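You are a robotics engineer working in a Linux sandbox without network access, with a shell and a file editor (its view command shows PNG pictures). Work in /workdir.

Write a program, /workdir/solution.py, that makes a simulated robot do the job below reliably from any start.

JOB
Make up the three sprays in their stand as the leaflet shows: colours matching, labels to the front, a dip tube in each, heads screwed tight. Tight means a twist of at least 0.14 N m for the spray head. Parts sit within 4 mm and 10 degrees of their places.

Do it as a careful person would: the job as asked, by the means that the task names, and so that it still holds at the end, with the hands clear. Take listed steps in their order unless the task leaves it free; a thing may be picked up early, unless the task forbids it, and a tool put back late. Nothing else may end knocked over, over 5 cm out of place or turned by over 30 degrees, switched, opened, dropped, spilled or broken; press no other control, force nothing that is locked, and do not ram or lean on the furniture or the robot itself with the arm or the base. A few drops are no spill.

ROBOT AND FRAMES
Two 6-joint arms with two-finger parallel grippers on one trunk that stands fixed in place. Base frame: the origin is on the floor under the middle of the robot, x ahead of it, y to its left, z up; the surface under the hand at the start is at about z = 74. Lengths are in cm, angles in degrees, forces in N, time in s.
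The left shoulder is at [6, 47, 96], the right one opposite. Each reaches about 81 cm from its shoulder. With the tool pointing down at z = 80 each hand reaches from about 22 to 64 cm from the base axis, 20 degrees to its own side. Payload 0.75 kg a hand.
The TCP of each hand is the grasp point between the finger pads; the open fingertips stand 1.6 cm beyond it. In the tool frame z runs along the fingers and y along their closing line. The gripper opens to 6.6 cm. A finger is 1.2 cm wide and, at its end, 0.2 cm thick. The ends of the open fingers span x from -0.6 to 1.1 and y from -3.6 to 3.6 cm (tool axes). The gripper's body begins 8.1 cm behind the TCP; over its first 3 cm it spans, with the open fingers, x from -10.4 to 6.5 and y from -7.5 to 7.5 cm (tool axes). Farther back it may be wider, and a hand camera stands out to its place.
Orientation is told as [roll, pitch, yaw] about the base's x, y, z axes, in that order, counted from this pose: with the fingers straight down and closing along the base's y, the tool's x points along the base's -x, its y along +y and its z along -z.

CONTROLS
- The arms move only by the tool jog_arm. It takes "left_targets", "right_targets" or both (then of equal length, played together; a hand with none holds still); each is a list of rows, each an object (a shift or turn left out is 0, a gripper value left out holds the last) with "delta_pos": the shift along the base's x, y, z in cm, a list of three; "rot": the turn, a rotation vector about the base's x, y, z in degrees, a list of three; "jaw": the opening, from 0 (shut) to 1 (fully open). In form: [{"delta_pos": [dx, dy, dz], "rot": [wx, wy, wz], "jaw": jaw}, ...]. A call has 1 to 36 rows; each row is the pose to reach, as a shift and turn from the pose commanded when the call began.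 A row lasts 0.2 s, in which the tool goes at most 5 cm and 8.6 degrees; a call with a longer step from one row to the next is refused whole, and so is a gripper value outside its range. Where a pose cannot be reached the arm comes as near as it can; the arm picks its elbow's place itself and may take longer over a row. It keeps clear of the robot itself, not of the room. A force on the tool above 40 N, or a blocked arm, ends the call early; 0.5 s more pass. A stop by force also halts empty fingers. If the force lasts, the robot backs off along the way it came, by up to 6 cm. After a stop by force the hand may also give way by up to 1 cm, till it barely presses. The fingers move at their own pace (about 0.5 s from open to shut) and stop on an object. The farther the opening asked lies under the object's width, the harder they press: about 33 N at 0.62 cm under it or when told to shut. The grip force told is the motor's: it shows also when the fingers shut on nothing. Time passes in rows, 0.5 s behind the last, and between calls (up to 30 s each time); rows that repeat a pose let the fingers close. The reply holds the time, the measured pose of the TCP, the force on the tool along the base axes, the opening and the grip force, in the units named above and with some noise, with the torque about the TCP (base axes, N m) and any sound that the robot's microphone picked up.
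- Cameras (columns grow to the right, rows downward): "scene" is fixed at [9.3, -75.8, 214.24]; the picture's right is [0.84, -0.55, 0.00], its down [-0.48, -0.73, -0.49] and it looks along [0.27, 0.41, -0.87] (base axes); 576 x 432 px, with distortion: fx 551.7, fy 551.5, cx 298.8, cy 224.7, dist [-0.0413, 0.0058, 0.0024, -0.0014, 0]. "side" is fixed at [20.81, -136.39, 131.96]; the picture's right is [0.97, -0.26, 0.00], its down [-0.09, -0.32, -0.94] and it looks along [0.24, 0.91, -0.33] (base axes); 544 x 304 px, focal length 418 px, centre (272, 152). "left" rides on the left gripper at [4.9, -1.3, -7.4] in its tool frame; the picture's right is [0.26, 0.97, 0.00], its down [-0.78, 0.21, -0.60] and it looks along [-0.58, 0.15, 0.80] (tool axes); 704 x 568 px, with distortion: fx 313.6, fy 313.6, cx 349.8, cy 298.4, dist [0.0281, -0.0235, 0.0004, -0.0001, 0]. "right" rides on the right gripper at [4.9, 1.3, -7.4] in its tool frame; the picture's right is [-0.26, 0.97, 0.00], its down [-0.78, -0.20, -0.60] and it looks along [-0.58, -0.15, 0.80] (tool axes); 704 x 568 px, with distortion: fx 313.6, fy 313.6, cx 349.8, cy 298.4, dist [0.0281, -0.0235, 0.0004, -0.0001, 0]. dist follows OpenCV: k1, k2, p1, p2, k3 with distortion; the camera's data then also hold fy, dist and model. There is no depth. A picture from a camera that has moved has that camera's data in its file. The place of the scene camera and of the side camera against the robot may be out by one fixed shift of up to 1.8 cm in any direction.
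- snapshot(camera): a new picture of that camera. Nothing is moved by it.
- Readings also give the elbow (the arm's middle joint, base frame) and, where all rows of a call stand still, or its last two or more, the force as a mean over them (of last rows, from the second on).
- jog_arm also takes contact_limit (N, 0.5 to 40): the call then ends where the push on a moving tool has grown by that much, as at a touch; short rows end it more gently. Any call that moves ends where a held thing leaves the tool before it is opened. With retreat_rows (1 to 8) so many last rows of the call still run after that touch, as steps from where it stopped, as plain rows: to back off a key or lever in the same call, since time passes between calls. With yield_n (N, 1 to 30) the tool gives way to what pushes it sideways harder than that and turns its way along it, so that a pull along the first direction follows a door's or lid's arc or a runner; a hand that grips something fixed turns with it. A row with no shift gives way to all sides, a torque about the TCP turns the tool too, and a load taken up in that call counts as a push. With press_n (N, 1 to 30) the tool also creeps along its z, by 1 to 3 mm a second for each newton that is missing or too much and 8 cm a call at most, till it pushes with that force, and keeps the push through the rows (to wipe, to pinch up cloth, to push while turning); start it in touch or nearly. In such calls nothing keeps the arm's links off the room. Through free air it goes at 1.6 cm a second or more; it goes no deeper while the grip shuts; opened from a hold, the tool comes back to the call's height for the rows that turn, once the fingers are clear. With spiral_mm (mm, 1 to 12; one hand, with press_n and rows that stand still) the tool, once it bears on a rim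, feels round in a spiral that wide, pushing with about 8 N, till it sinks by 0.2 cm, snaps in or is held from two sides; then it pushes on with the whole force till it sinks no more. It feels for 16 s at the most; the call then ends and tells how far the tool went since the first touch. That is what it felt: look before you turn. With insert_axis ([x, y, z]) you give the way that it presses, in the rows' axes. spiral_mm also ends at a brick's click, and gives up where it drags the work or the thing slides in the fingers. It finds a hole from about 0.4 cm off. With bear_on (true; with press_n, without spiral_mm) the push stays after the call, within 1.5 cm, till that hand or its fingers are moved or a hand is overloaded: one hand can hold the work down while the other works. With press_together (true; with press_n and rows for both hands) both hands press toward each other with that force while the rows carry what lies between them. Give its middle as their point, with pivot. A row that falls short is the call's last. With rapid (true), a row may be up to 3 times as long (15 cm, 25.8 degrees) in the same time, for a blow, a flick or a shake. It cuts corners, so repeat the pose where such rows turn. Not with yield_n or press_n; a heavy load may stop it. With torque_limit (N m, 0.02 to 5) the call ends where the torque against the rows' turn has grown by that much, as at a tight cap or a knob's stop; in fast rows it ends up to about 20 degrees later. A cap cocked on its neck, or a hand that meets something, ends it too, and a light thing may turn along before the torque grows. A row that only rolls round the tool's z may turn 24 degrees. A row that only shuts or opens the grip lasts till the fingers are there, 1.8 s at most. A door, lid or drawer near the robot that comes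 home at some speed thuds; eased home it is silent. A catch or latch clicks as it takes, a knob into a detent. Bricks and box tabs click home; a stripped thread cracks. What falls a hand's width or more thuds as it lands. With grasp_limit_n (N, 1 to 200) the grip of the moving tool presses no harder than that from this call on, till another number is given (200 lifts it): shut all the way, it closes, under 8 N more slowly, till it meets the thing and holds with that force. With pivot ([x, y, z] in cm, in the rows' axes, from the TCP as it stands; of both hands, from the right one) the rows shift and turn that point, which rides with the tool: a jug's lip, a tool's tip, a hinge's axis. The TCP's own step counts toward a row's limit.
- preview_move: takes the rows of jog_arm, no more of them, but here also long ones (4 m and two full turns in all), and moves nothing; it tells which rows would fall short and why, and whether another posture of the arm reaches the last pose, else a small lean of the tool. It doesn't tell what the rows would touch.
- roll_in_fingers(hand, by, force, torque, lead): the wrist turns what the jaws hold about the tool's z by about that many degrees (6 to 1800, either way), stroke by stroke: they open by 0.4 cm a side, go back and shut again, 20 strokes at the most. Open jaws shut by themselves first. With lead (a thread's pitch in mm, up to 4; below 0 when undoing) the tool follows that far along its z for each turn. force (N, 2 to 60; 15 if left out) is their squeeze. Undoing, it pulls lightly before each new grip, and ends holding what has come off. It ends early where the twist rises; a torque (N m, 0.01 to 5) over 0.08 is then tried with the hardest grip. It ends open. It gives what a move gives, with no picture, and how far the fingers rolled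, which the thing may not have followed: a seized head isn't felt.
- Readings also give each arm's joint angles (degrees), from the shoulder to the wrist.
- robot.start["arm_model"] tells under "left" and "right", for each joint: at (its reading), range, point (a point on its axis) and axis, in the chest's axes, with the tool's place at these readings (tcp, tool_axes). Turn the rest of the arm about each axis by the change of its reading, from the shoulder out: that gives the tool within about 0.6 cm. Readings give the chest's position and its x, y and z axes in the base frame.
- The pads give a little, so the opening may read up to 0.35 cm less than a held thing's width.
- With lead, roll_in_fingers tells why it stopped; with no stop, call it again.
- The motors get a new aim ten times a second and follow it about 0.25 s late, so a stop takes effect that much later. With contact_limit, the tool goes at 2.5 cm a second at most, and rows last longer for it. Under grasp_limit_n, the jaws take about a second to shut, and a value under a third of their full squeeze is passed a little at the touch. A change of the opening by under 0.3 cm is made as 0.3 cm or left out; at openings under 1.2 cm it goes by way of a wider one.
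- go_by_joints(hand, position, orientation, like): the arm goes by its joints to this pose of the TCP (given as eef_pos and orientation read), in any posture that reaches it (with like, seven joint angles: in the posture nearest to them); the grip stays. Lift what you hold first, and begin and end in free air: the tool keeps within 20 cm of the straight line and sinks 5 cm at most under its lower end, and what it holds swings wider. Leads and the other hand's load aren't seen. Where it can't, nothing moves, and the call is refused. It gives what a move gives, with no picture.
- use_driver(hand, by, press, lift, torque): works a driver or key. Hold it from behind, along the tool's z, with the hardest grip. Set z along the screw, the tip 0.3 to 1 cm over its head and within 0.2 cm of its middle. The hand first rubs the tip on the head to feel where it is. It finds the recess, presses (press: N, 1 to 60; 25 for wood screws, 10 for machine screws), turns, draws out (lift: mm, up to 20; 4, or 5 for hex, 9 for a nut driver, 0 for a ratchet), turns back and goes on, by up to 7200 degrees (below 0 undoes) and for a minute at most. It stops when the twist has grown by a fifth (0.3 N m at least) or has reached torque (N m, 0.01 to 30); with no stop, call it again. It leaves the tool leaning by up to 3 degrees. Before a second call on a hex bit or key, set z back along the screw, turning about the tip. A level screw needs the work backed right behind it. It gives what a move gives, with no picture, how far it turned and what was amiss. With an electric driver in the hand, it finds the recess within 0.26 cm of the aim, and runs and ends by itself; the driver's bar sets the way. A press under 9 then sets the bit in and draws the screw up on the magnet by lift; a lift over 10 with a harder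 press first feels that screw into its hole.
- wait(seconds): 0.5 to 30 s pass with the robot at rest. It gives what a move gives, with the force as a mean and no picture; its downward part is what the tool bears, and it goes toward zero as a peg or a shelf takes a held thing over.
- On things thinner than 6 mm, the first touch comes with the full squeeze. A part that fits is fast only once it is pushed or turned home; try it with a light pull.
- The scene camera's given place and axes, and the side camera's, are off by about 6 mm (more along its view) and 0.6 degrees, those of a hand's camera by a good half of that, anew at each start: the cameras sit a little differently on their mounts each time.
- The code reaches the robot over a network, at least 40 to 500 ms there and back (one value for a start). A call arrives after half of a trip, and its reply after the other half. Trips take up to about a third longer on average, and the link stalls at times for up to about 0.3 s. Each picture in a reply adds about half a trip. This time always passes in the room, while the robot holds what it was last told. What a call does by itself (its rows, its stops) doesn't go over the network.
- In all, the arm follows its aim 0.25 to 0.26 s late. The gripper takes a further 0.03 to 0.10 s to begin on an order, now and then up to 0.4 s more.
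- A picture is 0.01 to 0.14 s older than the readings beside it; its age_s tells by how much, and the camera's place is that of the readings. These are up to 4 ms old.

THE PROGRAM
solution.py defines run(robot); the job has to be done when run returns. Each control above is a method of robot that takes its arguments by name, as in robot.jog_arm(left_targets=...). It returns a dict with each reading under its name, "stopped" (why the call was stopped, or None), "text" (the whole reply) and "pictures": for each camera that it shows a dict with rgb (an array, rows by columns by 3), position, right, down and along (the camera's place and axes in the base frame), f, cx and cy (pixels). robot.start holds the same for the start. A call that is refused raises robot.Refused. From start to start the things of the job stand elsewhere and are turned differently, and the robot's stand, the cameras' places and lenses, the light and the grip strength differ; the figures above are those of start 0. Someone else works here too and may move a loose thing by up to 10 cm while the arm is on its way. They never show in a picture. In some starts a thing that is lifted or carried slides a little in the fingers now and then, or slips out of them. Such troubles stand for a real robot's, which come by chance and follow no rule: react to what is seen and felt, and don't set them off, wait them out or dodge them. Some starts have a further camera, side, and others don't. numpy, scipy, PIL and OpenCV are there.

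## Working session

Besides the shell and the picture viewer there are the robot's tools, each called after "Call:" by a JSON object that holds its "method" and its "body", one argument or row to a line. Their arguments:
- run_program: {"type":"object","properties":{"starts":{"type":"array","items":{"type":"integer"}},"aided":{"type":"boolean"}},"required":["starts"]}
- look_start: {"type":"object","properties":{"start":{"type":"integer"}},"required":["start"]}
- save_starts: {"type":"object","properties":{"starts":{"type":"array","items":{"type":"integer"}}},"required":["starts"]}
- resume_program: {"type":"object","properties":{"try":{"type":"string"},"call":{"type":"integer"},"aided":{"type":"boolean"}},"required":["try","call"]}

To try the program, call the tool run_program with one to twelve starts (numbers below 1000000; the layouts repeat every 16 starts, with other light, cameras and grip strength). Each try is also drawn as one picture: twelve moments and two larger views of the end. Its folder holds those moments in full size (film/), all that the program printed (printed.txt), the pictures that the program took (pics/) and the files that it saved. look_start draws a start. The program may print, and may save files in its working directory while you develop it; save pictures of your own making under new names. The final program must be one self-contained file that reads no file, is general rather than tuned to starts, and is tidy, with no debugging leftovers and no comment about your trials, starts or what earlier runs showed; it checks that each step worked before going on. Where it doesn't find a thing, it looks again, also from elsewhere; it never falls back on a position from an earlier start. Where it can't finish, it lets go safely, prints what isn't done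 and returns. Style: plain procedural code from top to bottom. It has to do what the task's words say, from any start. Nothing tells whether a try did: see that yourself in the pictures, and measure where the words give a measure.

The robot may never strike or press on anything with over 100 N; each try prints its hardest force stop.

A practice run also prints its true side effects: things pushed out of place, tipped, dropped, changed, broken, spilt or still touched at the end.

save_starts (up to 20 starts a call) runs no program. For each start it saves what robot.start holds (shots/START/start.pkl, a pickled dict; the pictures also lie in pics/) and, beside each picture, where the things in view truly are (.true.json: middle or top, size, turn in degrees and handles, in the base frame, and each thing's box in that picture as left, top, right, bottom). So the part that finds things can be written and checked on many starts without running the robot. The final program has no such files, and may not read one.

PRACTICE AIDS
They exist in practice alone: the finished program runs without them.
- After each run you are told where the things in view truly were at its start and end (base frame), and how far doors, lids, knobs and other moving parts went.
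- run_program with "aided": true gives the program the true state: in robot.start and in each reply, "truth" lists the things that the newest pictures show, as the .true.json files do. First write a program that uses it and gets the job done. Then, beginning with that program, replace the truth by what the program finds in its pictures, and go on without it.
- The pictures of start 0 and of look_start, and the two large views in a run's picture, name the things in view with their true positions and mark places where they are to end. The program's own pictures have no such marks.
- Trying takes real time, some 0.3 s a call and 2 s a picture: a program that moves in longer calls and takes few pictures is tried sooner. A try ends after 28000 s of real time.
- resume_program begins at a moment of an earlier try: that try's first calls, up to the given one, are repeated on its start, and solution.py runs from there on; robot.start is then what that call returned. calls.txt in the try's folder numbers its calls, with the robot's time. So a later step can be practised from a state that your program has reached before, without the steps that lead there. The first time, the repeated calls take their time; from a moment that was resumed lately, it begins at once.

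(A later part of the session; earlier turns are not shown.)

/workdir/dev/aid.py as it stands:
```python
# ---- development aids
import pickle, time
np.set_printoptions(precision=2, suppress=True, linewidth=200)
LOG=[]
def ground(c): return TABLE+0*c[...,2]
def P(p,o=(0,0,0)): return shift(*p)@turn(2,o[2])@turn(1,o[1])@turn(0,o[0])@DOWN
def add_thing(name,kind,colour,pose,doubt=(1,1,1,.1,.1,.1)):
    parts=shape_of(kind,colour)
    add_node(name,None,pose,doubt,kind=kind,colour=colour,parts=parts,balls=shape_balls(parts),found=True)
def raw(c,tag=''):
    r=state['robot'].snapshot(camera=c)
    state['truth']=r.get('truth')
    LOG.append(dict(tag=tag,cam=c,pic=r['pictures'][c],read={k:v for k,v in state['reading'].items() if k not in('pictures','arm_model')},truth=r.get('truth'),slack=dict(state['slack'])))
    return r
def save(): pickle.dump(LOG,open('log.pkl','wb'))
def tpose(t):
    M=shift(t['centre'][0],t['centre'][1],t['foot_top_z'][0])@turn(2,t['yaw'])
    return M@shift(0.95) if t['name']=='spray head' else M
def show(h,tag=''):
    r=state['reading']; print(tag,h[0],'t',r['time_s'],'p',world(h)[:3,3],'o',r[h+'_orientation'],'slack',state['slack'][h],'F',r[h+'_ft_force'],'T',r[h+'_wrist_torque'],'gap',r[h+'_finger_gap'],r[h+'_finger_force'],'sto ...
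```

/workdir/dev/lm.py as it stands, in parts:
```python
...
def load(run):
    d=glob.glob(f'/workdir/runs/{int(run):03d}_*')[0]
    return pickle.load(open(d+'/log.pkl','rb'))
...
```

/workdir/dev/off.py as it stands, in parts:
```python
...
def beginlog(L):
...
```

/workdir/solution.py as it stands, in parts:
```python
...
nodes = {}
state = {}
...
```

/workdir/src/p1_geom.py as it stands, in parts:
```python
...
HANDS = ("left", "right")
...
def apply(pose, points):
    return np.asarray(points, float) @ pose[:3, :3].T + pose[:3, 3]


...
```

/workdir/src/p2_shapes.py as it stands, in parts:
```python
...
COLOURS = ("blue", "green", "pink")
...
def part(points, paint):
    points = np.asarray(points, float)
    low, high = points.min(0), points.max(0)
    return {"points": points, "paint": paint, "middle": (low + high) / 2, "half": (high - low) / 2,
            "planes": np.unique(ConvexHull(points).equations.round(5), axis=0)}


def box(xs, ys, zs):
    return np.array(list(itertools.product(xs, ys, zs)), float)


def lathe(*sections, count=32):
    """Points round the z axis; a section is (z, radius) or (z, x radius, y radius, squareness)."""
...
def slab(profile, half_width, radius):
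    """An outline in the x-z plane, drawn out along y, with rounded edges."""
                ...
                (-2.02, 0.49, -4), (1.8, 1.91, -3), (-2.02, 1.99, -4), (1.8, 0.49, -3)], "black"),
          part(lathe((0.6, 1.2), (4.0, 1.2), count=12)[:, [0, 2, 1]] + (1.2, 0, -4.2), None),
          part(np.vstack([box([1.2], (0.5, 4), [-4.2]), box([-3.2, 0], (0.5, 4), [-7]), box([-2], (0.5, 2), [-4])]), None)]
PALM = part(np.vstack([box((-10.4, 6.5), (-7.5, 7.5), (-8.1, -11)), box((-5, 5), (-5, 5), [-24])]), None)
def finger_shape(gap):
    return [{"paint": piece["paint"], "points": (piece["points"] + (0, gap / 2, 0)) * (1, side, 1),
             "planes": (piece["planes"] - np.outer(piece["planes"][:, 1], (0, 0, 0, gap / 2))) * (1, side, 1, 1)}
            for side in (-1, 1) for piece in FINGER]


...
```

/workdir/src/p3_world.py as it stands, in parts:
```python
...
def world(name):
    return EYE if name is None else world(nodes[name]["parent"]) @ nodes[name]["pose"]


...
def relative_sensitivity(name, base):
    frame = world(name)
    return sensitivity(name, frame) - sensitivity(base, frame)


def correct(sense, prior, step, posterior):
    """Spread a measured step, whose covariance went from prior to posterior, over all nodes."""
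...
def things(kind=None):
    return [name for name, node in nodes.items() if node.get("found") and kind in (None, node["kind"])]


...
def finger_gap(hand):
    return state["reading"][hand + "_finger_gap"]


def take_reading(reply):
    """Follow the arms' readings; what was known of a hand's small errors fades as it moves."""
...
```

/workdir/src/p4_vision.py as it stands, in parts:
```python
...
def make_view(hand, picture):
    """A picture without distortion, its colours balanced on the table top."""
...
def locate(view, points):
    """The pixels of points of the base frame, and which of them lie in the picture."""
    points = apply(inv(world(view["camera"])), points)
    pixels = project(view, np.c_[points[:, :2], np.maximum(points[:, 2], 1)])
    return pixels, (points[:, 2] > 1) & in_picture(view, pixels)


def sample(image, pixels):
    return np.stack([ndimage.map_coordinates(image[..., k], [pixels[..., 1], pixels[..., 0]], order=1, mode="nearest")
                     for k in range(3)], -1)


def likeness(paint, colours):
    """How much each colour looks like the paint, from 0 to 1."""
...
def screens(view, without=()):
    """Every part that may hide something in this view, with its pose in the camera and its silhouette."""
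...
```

View /workdir/m.png

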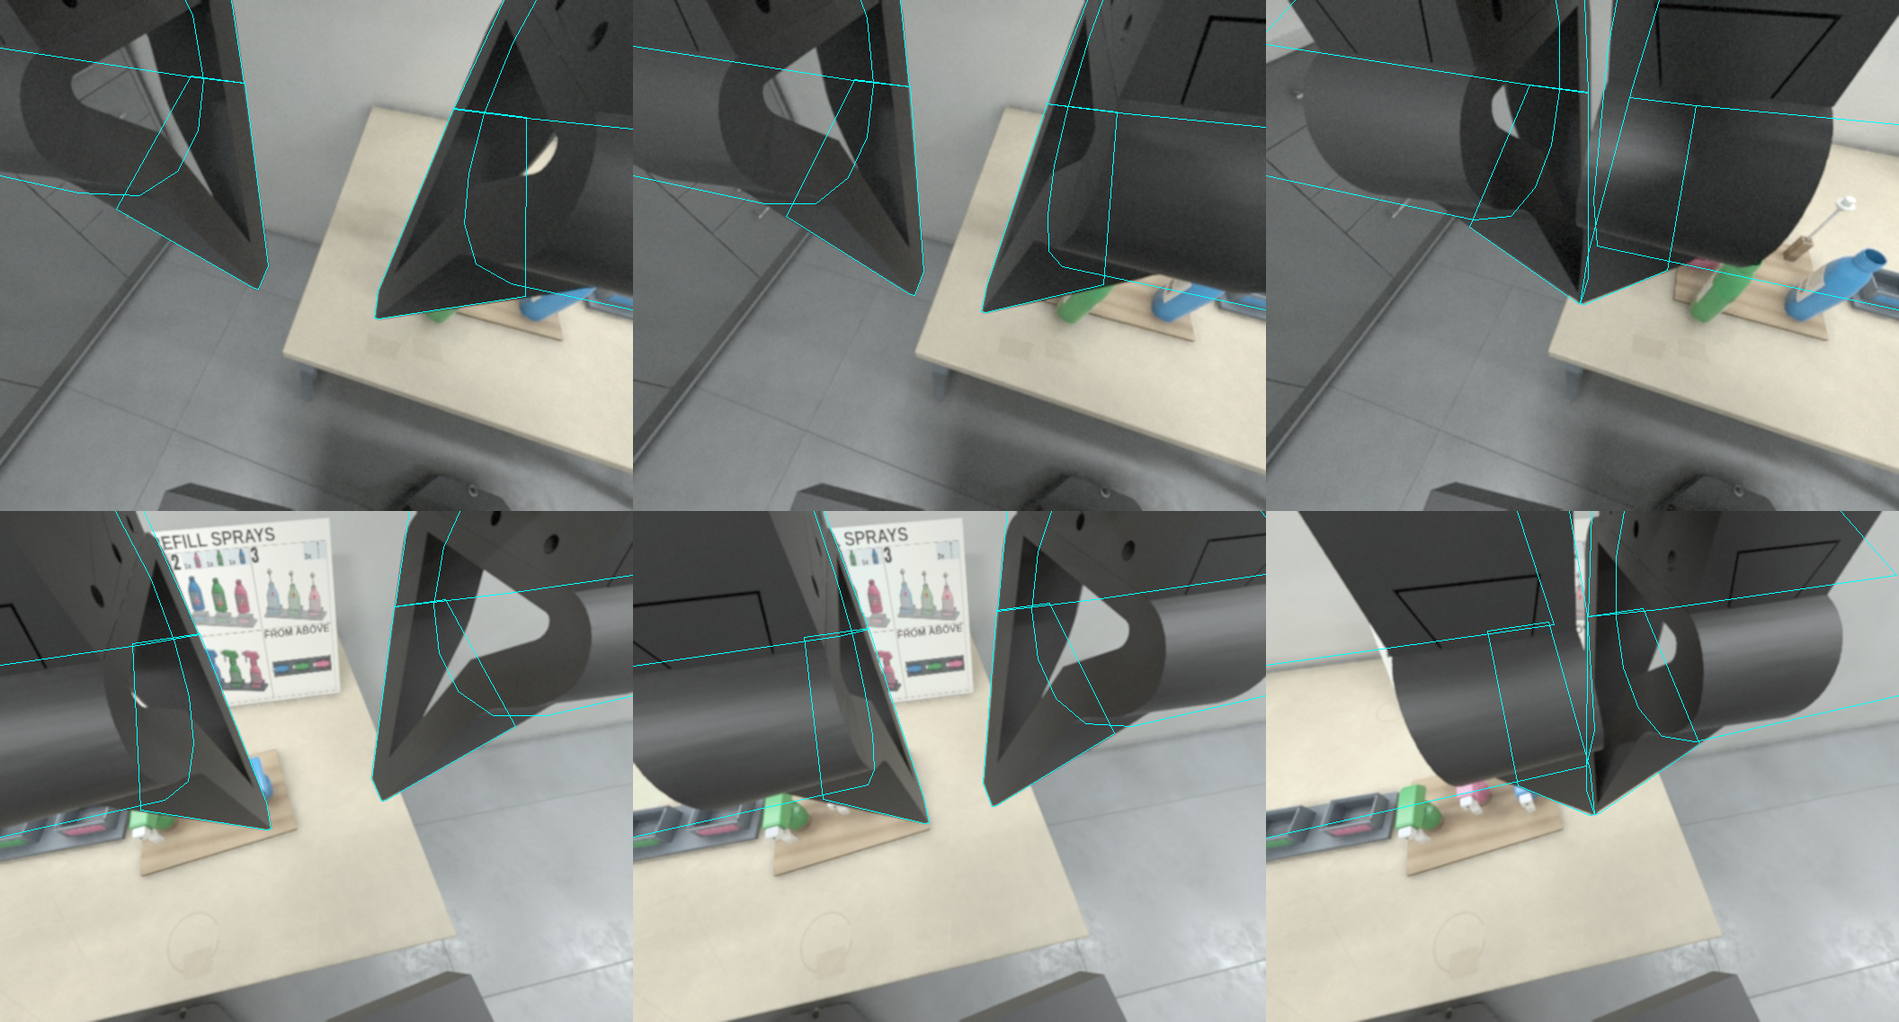

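```bash
cd /workdir/src; python3 - <<'E'
s=open('p2_shapes.py').read()
s=s.replace("part(lathe((0.6, 1.2), (4.0, 1.2), count=12)[:, [0, 2, 1]] + (1.2, 0, -4.2), None)","part(lathe((0.8, 2.05), (3.8, 2.05), count=12)[:, [0, 2, 1]] + (0.9, 0, -5.55), None)")
s=s.replace("box([1.2], (0.5, 4), [-4.2]), box([-3.2, 0], (0.5, 4), [-7]), box([-2], (0.5, 2), [-4])","box([0.9], (0.8, 3.8), [-5.5]), box([-3.4], (0.7, 4.5), [-7]), box([-2], (0.5, 2), [-4])")
open('p2_shapes.py','w').write(s)
E
cd ../dev; cat > shp.py <<'E'
from off import *
def f_stand(x,c=None):
    L,W,t,p,a,b,H,la,z0,z1,pt,zb,ab,bb=x
    parts=[part(box(np.linspace(-L,L,17),(-W,W),(zb,t)),'grey')]
    for k,c in zip((-1,0,1),COLOURS):
        parts.append(part(np.vstack([box((k*p-ab,k*p+ab),(-bb,bb),[t]),box((k*p-a,k*p+a),(-b,b),[H])]),'grey'))
        parts.append(part(box((k*p-la,k*p+la),(-pt,-pt+.09),(z0,z1)),c))
    return parts
def f_bottle(x,c):
    a,b,pw,cr,cz,z1,a2,b2,z2,a3,b3,z3,a4,b4,z4,rn,H,pw2,pw3=x
    return [part(lathe((0,a-cr,b-cr,pw),(cz,a,b,pw),(z1,a,b,pw),(z2,a2,b2,pw2),(z3,a3,b3,pw3),(z4,a4,b4,2)),c),part(lathe((z4-.1,rn),(H,rn)),c)]
def f_head(x,c):
    rc,z1,z2,rs,w,r=x[:6]; pr=np.reshape(x[6:18],(6,2)); nx,nz0,nz1,nw,z0=x[18:23]
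    return [part(lathe((z0,rc),(z1,rc),(z2,rs+.1)),c),part(lathe((z2-.1,rs),(4.4,rs),count=24),c),part(slab(pr,w,r),c),
            part(slab([(-3.9,nz0),(-3.9,nz1),(nx,nz1),(nx,nz0)],nw,.2),'white'),part(box((-3.9,-2.4),(-.65,.65),(.5,4.8)),None)]
def f_tube(x,c=None):
    rf,z0,z1,rk,H,rt,rc,zc=x
    return [part(lathe((z0,rf),(z1,rf)),'white'),part(lathe((z1,rk),(H,rk),count=20),'white'),part(lathe((0,rt),(zc,rt),count=12),'white'),part(lathe((zc,rt),(z0,rc),count=20),'white')]
FN=dict(stand=f_stand,bottle=f_bottle,head=f_head,tube=f_tube)
X=dict(stand=np.array([15.8,4,1.15,11.27,3.54,2.5,4.2,2.6,1.93,3.48,2.58,0,3.5,2.45]),
 bottle=np.array([2.923,1.824,3.071,0.255,0.227,8.436,2.483,1.846,9.768,1.969,1.751,11.211,1.351,1.317,12.24,1.266,14.2,2.714,2.282]),
 head=np.array([1.72,3,3.3,1.1,1.15,.26,3.6,3.8,2.4,6.55,1.4,7,-4.1,7,-4.1,5,-.9,4,-5.3,5.2,6.8,.75,0.]),
 tube=np.array([1.2,13.3,13.45,.55,14.4,.25,.6,12.5]))
if os.path.exists('/workdir/dev/X.pkl'): X.update(pickle.load(open('/workdir/dev/X.pkl','rb')))
def shape_of(kind,colour=None): return FN[kind](X[kind],colour)
import off; off.shape_of=shape_of
KIND={'spray stand':'stand','refill bottle':'bottle','dip tube':'tube','spray head':'head'}
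def track(view,name,minshare=.5,parts=None):
    sense=relative_sensitivity(name,view['camera']); prior=sense@state['cov']@sense.T+np.diag([.2,.2,.2,.03,.03,.05])**2
    f=fit(view,parts or nodes[name]['parts'],inv(world(view['camera']))@world(name),prior,screens(view,[name]))
    if f and f['share']>minshare and f['surprise']<6: correct(sense,prior,f['step'],f['cov']); f['used']=True
    return f
E
cat > ba1.py <<'E'
from shp import *
import copy
RUNS=[]
for d in sorted(glob.glob('/workdir/runs/008_*')):
    L=pickle.load(open(d+'/log.pkl','rb')); beginlog(L)
    for l in L:
        for t in l['truth']:
            if t['name'] in KIND and not any(norm(world(n)[:2,3]-tpose(t)[:2,3])<2 for n in things()):
                k=KIND[t['name']]; add_thing(k+str(len(things(k))),k,'green',tpose(t),{'stand':(.01,.01,.3,.04,.04,.01),'bottle':(.01,.01,.3,.04,.04,.01),'tube':(1,1,.01,.15,.15,.01),'head':(.5,.5,.4,.2,.06,.01)}[k])
    cov0=state['cov'].copy(); pose0={n:nodes[n]['pose'].copy() for n in nodes}
    V=[]
    for i,l in enumerate(L):
        if l['tag']!='far': continue
        take_reading(l['read']); v=make_view(l['cam'],l['pic']); h=l['cam']
        if sum(x['h']==h for x in V)<3: track(v,h,.5,finger_shape(finger_gap(h)))
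        f=track(v,'stand0',.6); V.append(dict(h=h,read=l['read'],view=v,i=i,share=f['share']))
    votes={}
    for o in V:
        take_reading(o['read'])
        for n in things('bottle')+things('head'):
            p,s=locate(o['view'],apply(world(n),[(0,0,11 if 'bottle' in n else 6.5)]))
            if s[0]: votes[n]=votes.get(n,0)+np.array([likeness(c,sample(o['view']['image'],p))[0] for c in COLOURS])
    for n,vt in votes.items(): nodes[n]['colour']=COLOURS[vt.argmax()]; nodes[n]['parts']=shape_of(nodes[n]['kind'],nodes[n]['colour'])
    for o in V:
        take_reading(o['read']); o['seen']={}
        for n in things():
            f=track(o['view'],n,.5)
            if f: o['seen'][n]=(f['count'],f['share'],f['surprise'])
        o['local']=nodes[o['h']]['pose'].copy()
    print(d,{n:v.round(0) for n,v in votes.items()},[nodes[h+' arm']['offset'] for h in HANDS])
    for k in FN:
        a=np.array([s for o in V for n,s in o['seen'].items() if k in n]); print('  ',k,len(a),np.percentile(a,[10,50,90],axis=0).T.tolist() and np.percentile(a,[10,50,90],axis=0).T.ravel())
    for o in V: o['view']['image']=o['view']['image'].astype(np.float16); del o['view']['glare']
    pickle.dump(dict(nodes=copy.deepcopy(nodes),cov0=cov0,pose0=pose0,V=V),open('/workdir/dev/ba_%s.pkl'%d.split('start')[1],'wb'))
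E
time python3 ba1.py
```

```text
/workdir/runs/008_start1 {'head0': array([7., 0., 0.], dtype=float32), 'head1': array([ 0., 16.,  0.], dtype=float32), 'head2': array([ 0.,  0., 10.], dtype=float32), 'bottle0': array([13.,  0.,  0.], dtype=float32), 'bottle1': array([0., 9., 0.], dtype=float32), 'bottle2': array([0., 0., 7.], dtype=float32)} [array([-0.97, -0.24, -0.14,  1.88,  1.48, -4.77]), array([-1.05, -0.35,  0.2 ,  2.7 ,  0.3 ,  0.86])]
   stand 28 [221.5  270.   333.2    0.81   0.91   0.97   0.5    0.87   1.23]
   bottle 45 [23.4  51.   84.4   0.43  0.84  1.    0.11  0.49  1.23]
   head 40 [20.   36.5  70.8   0.69  0.92  1.    0.18  0.44  0.66]
   tube 32 [22.1  50.   66.    0.15  0.43  0.6   0.05  0.28  0.92]
/workdir/runs/008_start12 {'head0': array([7., 0., 0.], dtype=float32), 'head1': array([ 0., 21.,  0.], dtype=float32), 'head2': array([ 0.,  0., 12.], dtype=float32), 'bottle0': array([16.,  0.,  0.], dtype=float32), 'bottle2': array([0., 0., 5.], dtype=float32), 'bottle1': array([0., 3., 0.], dtype=float32)} [array([ 0.4 , -0.98,  0.96,  0.36, -1.66,  2.39]), array([ 0.5 ,  0.1 , -0.43, -2.07,  1.56,  2.85])]
   stand 28 [214.3  263.5  313.7    0.78   0.94   0.98   0.53   0.92   1.46]
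   bottle 44 [18.6  50.5  75.1   0.49  0.8   1.    0.17  0.51  1.27]
   head 52 [22.1  42.   74.3   0.59  0.87  1.    0.21  0.47  1.15]
   tube 35 [15.4  42.   59.6   0.    0.55  0.82  0.    0.25  0.76]
/workdir/runs/008_start15 {'head0': array([6., 0., 0.], dtype=float32), 'head1': array([ 0., 15.,  0.], dtype=float32), 'head2': array([0., 0., 9.], dtype=float32), 'bottle0': array([12.,  0.,  0.], dtype=float32), 'bottle1': array([0., 4., 0.], dtype=float32), 'bottle2': array([0., 0., 5.], dtype=float32)} [array([-0.09,  0.16, -0.15, -0.94,  1.72, -1.28]), array([ 1.1 ,  0.67, -0.57, -4.71,  1.52, -2.88])]
   stand 28 [199.8  286.   323.3    0.77   0.91   0.96   0.6    1.16   1.71]
   bottle 39 [19.4  51.   93.4   0.49  0.74  1.    0.25  0.69  1.65]
   head 33 [25.2  47.   65.4   0.72  0.9   0.97  0.18  0.57  1.22]
   tube 36 [25.5  48.   79.5   0.13  0.46  0.77  0.07  0.45  0.98]
/workdir/runs/008_start2 {'head0': array([7., 0., 0.], dtype=float32), 'head1': array([ 0., 11.,  0.], dtype=float32), 'head2': array([ 0.,  0., 10.], dtype=float32), 'bottle0': array([18.,  0.,  0.], dtype=float32), 'bottle1': array([0., 6., 0.], dtype=float32), 'bottle2': array([ 0.,  0., 11.], dtype=float32)} [array([-0.25, -0.24, -0.02,  0.22,  0.95, -2.23]), array([ 3.03,  0.27, -0.29, -7.11, -1.51,  4.87])]
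   stand 28 [185.7  247.5  309.6    0.78   0.88   0.95   0.77   1.3    1.93]
   bottle 47 [25.2  70.   98.8   0.45  0.72  0.88  0.36  0.81  1.57]
   head 34 [21.   33.5  46.4   0.62  0.8   0.92  0.14  0.33  0.67]
   tube 46 [16.5  57.   76.    0.08  0.51  0.77  0.05  0.51  1.22]
/workdir/runs/008_start7 {'head0': array([5., 0., 0.], dtype=float32), 'head1': array([ 0., 10.,  0.], dtype=float32), 'head2': array([0., 0., 6.], dtype=float32), 'bottle0': array([17.,  0.,  0.], dtype=float32), 'bottle2': array([ 0.,  0., 15.], dtype=float32), 'bottle1': array([0., 6., 2.], dtype=float32)} [array([-0.22,  0.11, -0.05, -0.28,  0.76,  3.14]), array([-0.08, -0.18,  0.08,  0.93, -0.53, -4.3 ])]
   stand 28 [165.6  257.   326.6    0.78   0.9    0.97   0.59   0.94   1.27]
   bottle 58 [18.7  50.5  93.3   0.52  0.78  0.96  0.18  0.59  1.32]
   head 27 [18.   39.   56.8   0.5   0.84  0.97  0.23  0.42  0.75]
   tube 52 [22.1  51.   70.8   0.14  0.53  0.76  0.07  0.3   0.76]
real	0m22.892s
user	0m23.014s
sys	0m0.612s
```

```bash
cd /workdir && ls -la . src dev && wc -l src/*.py && cat src/p1_geom.py src/p2_shapes.py
```

```text
.:
total 11584
drwxr-xr-x  8 agent agent    4096 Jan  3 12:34 .
drwxr-xr-x 22 root  root     4096 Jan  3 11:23 ..
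drwxr-xr-x  2 agent agent    4096 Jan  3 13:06 dev
-rw-r--r--  1 agent agent 2059974 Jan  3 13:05 m.png
-rw-r--r--  1 agent agent 1858072 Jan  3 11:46 m2.png
-rw-r--r--  1 agent agent 1973768 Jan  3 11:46 m3.png
-rw-r--r--  1 agent agent 3125838 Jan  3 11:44 m_scene0.png
-rw-r--r--  1 agent agent 2774134 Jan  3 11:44 m_scene1.png
drwxr-xr-x  2 agent agent    4096 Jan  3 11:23 pics
drwxr-xr-x 14 agent agent    4096 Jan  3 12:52 runs
drwxr-xr-x 34 agent agent    4096 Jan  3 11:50 shots
-rw-r--r--  1 agent agent   26217 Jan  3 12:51 solution.py
drwxr-xr-x  2 agent agent    4096 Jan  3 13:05 src
drwxr-xr-x  3 agent agent    4096 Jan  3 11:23 start0

dev:
total 331284
drwxr-xr-x 2 agent agent     4096 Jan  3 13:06 .
drwxr-xr-x 8 agent agent     4096 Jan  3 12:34 ..
-rw-r--r-- 1 agent agent      532 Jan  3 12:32 a1.py
-rw-r--r-- 1 agent agent     1337 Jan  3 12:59 a2.py
-rw-r--r-- 1 agent agent     1824 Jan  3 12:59 a3.py
-rw-r--r-- 1 agent agent     1424 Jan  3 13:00 a4.py
-rw-r--r-- 1 agent agent     2436 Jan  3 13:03 a5.py
-rw-r--r-- 1 agent agent      471 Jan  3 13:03 a6.py
-rw-r--r-- 1 agent agent     1071 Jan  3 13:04 a7.py
-rw-r--r-- 1 agent agent     1187 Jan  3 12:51 aid.py
-rw-r--r-- 1 agent agent     1524 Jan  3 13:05 b1.py
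-rw-r--r-- 1 agent agent     2144 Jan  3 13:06 ba1.py
-rw-r--r-- 1 agent agent 67786213 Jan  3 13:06 ba_1.pkl
-rw-r--r-- 1 agent agent 67787522 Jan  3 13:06 ba_12.pkl
-rw-r--r-- 1 agent agent 67788737 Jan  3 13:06 ba_15.pkl
-rw-r--r-- 1 agent agent 67788252 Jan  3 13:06 ba_2.pkl
-rw-r--r-- 1 agent agent 67790020 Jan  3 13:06 ba_7.pkl
-rw-r--r-- 1 agent agent     1441 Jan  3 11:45 base0.py
-rw-r--r-- 1 agent agent     2653 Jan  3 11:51 base1.py
-rw-r--r-- 1 agent agent     2204 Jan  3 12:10 calbottle.py
-rw-r--r-- 1 agent agent     1056 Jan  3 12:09 calfinger.py
-rw-r--r-- 1 agent agent     1802 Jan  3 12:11 calhead.py
-rw-r--r-- 1 agent agent     1103 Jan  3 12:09 calstand.py
-rw-r--r-- 1 agent agent     1696 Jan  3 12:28 e1.py
-rw-r--r-- 1 agent agent     2012 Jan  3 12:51 e2.py
-rw-r--r-- 1 agent agent   161693 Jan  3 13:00 err.pkl
-rw-r--r-- 1 agent agent     2224 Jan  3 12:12 kin.py
-rw-r--r-- 1 agent agent      678 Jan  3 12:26 lay.py
-rw-r--r-- 1 agent agent     1934 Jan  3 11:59 lm.py
-rw-r--r-- 1 agent agent     3597 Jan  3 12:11 models0.py
-rw-r--r-- 1 agent agent      658 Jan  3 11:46 mont.py
-rw-r--r-- 1 agent agent     1573 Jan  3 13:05 off.py
-rw-r--r-- 1 agent agent     2332 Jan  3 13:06 shp.py
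-rw-r--r-- 1 agent agent     8540 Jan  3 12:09 vis0.py

src:
total 56
drwxr-xr-x 2 agent agent  4096 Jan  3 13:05 .
drwxr-xr-x 8 agent agent  4096 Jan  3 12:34 ..
-rw-r--r-- 1 agent agent  4392 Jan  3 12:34 p1_geom.py
-rw-r--r-- 1 agent agent  5372 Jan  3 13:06 p2_shapes.py
-rw-r--r-- 1 agent agent  5145 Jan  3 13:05 p3_world.py
-rw-r--r-- 1 agent agent 10076 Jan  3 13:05 p4_vision.py
-rw-r--r-- 1 agent agent  8493 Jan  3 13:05 p5_motion.py
  127 src/p1_geom.py
  111 src/p2_shapes.py
  139 src/p3_world.py
  177 src/p4_vision.py
  191 src/p5_motion.py
  745 total
"""Make up three sprays in their stand: bottles first, then dip tubes, then spray heads.

Lengths are in cm and angles in degrees. A pose is a 4 x 4 matrix.
"""
import heapq
import itertools
import math

import cv2
import numpy as np
from numpy.linalg import inv, norm
from scipy import ndimage
from scipy.spatial import ConvexHull
from scipy.spatial.distance import cdist

# ---------------------------------------------------------------- geometry

TABLE = 74.0
HANDS = ("left", "right")
OTHER = {"left": "right", "right": "left"}
SHOULDER = {"left": np.array([6.0, 47.0, 96.0]), "right": np.array([6.0, -47.0, 96.0])}
MIRROR = {"left": np.array([-1.0, 1, 1, -1, 1, -1]), "right": np.ones(6)}
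UPPER_ARM, FOREARM, WRIST = math.hypot(30, 6), 30.0, 20.0
CRANK = math.degrees(math.atan2(6, 30))
JOINT_LOW = np.array([-150.0, -70, CRANK + 18, -165, 18, -170])
JOINT_HIGH = np.array([150.0, 68, 160, 165, 123, 170])
DOWN = np.diag([-1.0, 1, -1, 1])
FLANGE = np.array([[0.0, 0, 1, WRIST], [0, 1, 0, 0], [-1, 0, 0, 0], [0, 0, 0, 1]])
EYE = np.eye(4)


def shift(x=0.0, y=0.0, z=0.0):
    pose = np.eye(4)
    pose[:3, 3] = x, y, z
    return pose


def turn(axis, angle):
    """A turn about axis 0, 1 or 2; for an array of angles, an array of poses."""
    angle = np.radians(angle)
    pose = np.zeros(np.shape(angle) + (4, 4))
    i, j = (axis + 1) % 3, (axis + 2) % 3
    pose[..., axis, axis] = pose[..., 3, 3] = 1
    pose[..., i, i] = pose[..., j, j] = np.cos(angle)
    pose[..., j, i] = np.sin(angle)
    pose[..., i, j] = -pose[..., j, i]
    return pose


def nudge(step):
    """The pose for a rotation vector followed by a shift (six numbers)."""
    pose = shift(*step[3:])
    pose[:3, :3] = cv2.Rodrigues(np.radians(np.asarray(step[:3], float)))[0]
    return pose


def rotation_vector(rotation):
    sines = np.array([rotation[2, 1] - rotation[1, 2], rotation[0, 2] - rotation[2, 0], rotation[1, 0] - rotation[0, 1]])
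    if np.trace(rotation) > 2.99:
        return np.degrees(sines / 2)
    return np.degrees(cv2.Rodrigues(np.ascontiguousarray(rotation))[0][:, 0])


def difference(first, second):
    """The nudge that takes the first pose to the second, in the first one's axes."""
    pose = inv(first) @ second
    return np.r_[rotation_vector(pose[:3, :3]), pose[:3, 3]]


def adjoint(pose):
    """Takes a small nudge in the axes of pose to the axes that pose is given in."""
    rotation, out = pose[:3, :3], np.zeros((6, 6))
    out[:3, :3] = out[3:, 3:] = rotation
    out[3:, :3] = np.cross(pose[:3, 3], rotation.T).T * np.pi / 180
    return out


def apply(pose, points):
    return np.asarray(points, float) @ pose[:3, :3].T + pose[:3, 3]


def wrap(angle):
    return (angle + 180) % 360 - 180


def heading(vector):
    return math.degrees(math.atan2(vector[1], vector[0]))


def lean(vector):
    """The angle between a unit vector and the vertical."""
    return math.degrees(math.acos(min(1.0, abs(vector[2]))))


def ramp(x, zero, one):
    return np.clip((x - zero) / (one - zero), 0, 1)


def arm_frames(hand, joints):
    """The frames of the six joints and of the tool, for one posture or an array of them."""
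    q = np.moveaxis(np.asarray(joints) * MIRROR[hand], -1, 0)
    frames = [shift(*SHOULDER[hand]) @ turn(2, q[0])]
    for step in (turn(1, q[1]), shift(6, 0, 30) @ turn(1, q[2] - 90), shift(20) @ turn(0, q[3]),
                 shift(10) @ turn(1, q[4]), turn(0, q[5]), FLANGE):
        frames.append(frames[-1] @ step)
    return frames


def forward(hand, joints):
    return arm_frames(hand, joints)[-1]


def inverse(hand, pose):
    """The joint angles that put the tool at pose, or None if it is too far."""
    wrist = pose[:3, 3] - WRIST * pose[:3, 2] - SHOULDER[hand]
    span = norm(wrist)
    if not 10 < span < UPPER_ARM + FOREARM:
        return None
    q1 = heading(wrist)
    inner = math.acos((UPPER_ARM ** 2 + span ** 2 - FOREARM ** 2) / (2 * UPPER_ARM * span))
    q2 = math.degrees(math.acos(wrist[2] / span) - inner) - CRANK
    q3 = math.degrees(math.acos((span ** 2 - UPPER_ARM ** 2 - FOREARM ** 2) / (2 * UPPER_ARM * FOREARM))) + CRANK
    rest = (turn(2, q1) @ turn(1, q2 + q3 - 90))[:3, :3].T @ pose[:3, :3] @ FLANGE[:3, :3].T
    bends = (math.atan2(rest[1, 0], -rest[2, 0]), math.acos(np.clip(rest[0, 0], -1, 1)), math.atan2(rest[0, 1], rest[0, 2]))
    return np.r_[q1, q2, q3, np.degrees(bends)] * MIRROR[hand]


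# ---------------------------------------------------------------- shapes
# A shape is a list of convex parts, each with the paint that its outline is recognised by.

COLOURS = ("blue", "green", "pink")
PITCH = 11.27
POCKET_FLOOR, POCKET_TOP = 1.15, 4.2
BOTTLE_HEIGHT, TUBE_LENGTH, HEAD_HEIGHT = 14.2, 14.4, 7.0


def part(points, paint):
    points = np.asarray(points, float)
    low, high = points.min(0), points.max(0)
    return {"points": points, "paint": paint, "middle": (low + high) / 2, "half": (high - low) / 2,
            "planes": np.unique(ConvexHull(points).equations.round(5), axis=0)}


def box(xs, ys, zs):
    return np.array(list(itertools.product(xs, ys, zs)), float)


def lathe(*sections, count=32):
    """Points round the z axis; a section is (z, radius) or (z, x radius, y radius, squareness)."""
    angles = np.arange(count) * 2 * np.pi / count
    circle = np.c_[np.cos(angles), np.sin(angles)]
    rings = []
    for z, *size in sections:
        rx, ry, power = size if len(size) == 3 else (size[0], size[0], 2)
        rings.append(np.c_[np.sign(circle) * abs(circle) ** (2 / power) * (rx, ry), np.full(count, z)])
    return np.vstack(rings)


def slab(profile, half_width, radius):
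    """An outline in the x-z plane, drawn out along y, with rounded edges."""
    corners = np.array(profile, float)
    sides = np.roll(corners, -1, 0) - corners
    normals = np.c_[sides[:, 1], -sides[:, 0]] / norm(sides, axis=1)[:, None]
    mitres = normals + np.roll(normals, 1, 0)
    core = corners - radius * mitres / (mitres * normals).sum(1)[:, None]
    ball = np.delete(box(*[(-1, 0, 1)] * 3), 13, 0)
    ball *= radius / norm(ball, axis=1)[:, None]
    return np.vstack([ball + (x, y, z) for x, z in core for y in (radius - half_width, half_width - radius)])


def stand_shape():
    """x runs from the blue pocket to the pink one; the front, with the colour patches, faces -y."""
    parts = [part(box(np.linspace(-15.8, 15.8, 17), (-4, 4), (0, POCKET_FLOOR)), "grey")]
    for x, colour in zip((-PITCH, 0, PITCH), COLOURS):
        parts.append(part(box((x - 3.54, x + 3.54), (-2.5, 2.5), (POCKET_FLOOR, POCKET_TOP)), "grey"))
        parts.append(part(box((x - 2.6, x + 2.6), (-2.58, -2.49), (1.93, 3.48)), colour))
    return parts


def bottle_shape(colour):
    body = lathe((0, 2.67, 1.57, 3.07), (0.23, 2.92, 1.82, 3.07), (8.44, 2.92, 1.82, 3.07), (9.77, 2.48, 1.85, 2.71),
                 (11.21, 1.97, 1.75, 2.28), (12.24, 1.35, 1.32, 2))
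    return [part(body, colour), part(lathe((12.14, 1.27), (BOTTLE_HEIGHT, 1.27)), colour)]


def tube_shape():
    return [part(lathe((13.3, 1.2), (13.45, 1.2)), "white"), part(lathe((13.45, 0.55), (TUBE_LENGTH, 0.55), count=20), "white"),
            part(lathe((0, 0.25), (12.5, 0.25), count=12), "white"), part(lathe((12.5, 0.25), (13.3, 0.6), count=20), "white")]


def head_shape(colour):
    """The origin is under the middle of the collar; the nozzle points along -x."""
    profile = [(3.6, 3.8), (2.4, 6.55), (1.4, 7.0), (-4.1, 7.0), (-4.1, 5.0), (-0.9, 4.0)]
    return [part(lathe((0, 1.72), (3.0, 1.72), (3.3, 1.2)), colour), part(lathe((3.2, 1.1), (4.4, 1.1), count=24), colour),
            part(slab(profile, 1.15, 0.26), colour),
            part(slab([(-4.0, 5.2), (-4.0, 6.8), (-5.3, 6.8), (-5.3, 5.2)], 0.75, 0.2), "white"),
            part(box((-3.9, -2.4), (-0.65, 0.65), (0.5, 4.8)), None)]


FINGER = [part([(0.83, 0, 1.5), (-0.16, 0, 1.5), (0.83, 0.16, 1.5), (-0.16, 0.16, 1.5),
                (-2.02, 0.49, -4), (1.8, 1.91, -3), (-2.02, 1.99, -4), (1.8, 0.49, -3)], "black"),
          part(lathe((0.8, 2.05), (3.8, 2.05), count=12)[:, [0, 2, 1]] + (0.9, 0, -5.55), None),
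          part(np.vstack([box([0.9], (0.8, 3.8), [-5.5]), box([-3.4], (0.7, 4.5), [-7]), box([-2], (0.5, 2), [-4])]), None)]
PALM = part(np.vstack([box((-10.4, 6.5), (-7.5, 7.5), (-8.1, -11)), box((-5, 5), (-5, 5), [-24])]), None)


def finger_shape(gap):
    return [{"paint": piece["paint"], "points": (piece["points"] + (0, gap / 2, 0)) * (1, side, 1),
             "planes": (piece["planes"] - np.outer(piece["planes"][:, 1], (0, 0, 0, gap / 2))) * (1, side, 1, 1)}
            for side in (-1, 1) for piece in FINGER]


def shape_of(kind, colour=None):
    if kind == "stand":
        return stand_shape()
    if kind == "tube":
        return tube_shape()
    return bottle_shape(colour) if kind == "bottle" else head_shape(colour)


def hand_balls(gap):
    """Balls (x, y, z, radius) that cover a gripper, in its tool frame."""
    fingers = [(x, side * (gap / 2 + y), z, radius) for side in (-1, 1) for x, y, z, radius in
               ((0.33, 0.1, 1.1, 0.5), (0.3, 0.3, 0.2, 0.7), (0.2, 0.6, -1.2, 1.1), (0, 1.1, -3, 1.8), (0, 1.9, -5.5, 2.6))]
    body = [(x, y, -9.6, 1.6) for x in (-9, -6, -3, 0, 2.5, 5) for y in (-6, -3, 0, 3, 6) if x > -7 or abs(y) < 4]
    return np.array(fingers + body + [(4.9, 0, -7.4, 1.6), (-7, 0, -12.5, 3), (0, 0, -13, 5), (0, 0, -17, 4), (0, 0, -20, 4)])


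def shape_balls(parts):
    """Small balls that fill the parts' bounding boxes."""
    balls = []
    for piece in parts:
        radius = min(0.8, piece["half"].min())
        spans = [np.linspace(-h, h, 1 + math.ceil(h - 0.2)) if h > 0.2 else [0] for h in piece["half"] - radius]
        balls += [(*(piece["middle"] + point), radius) for point in box(*spans)]
    return np.array(balls)
```

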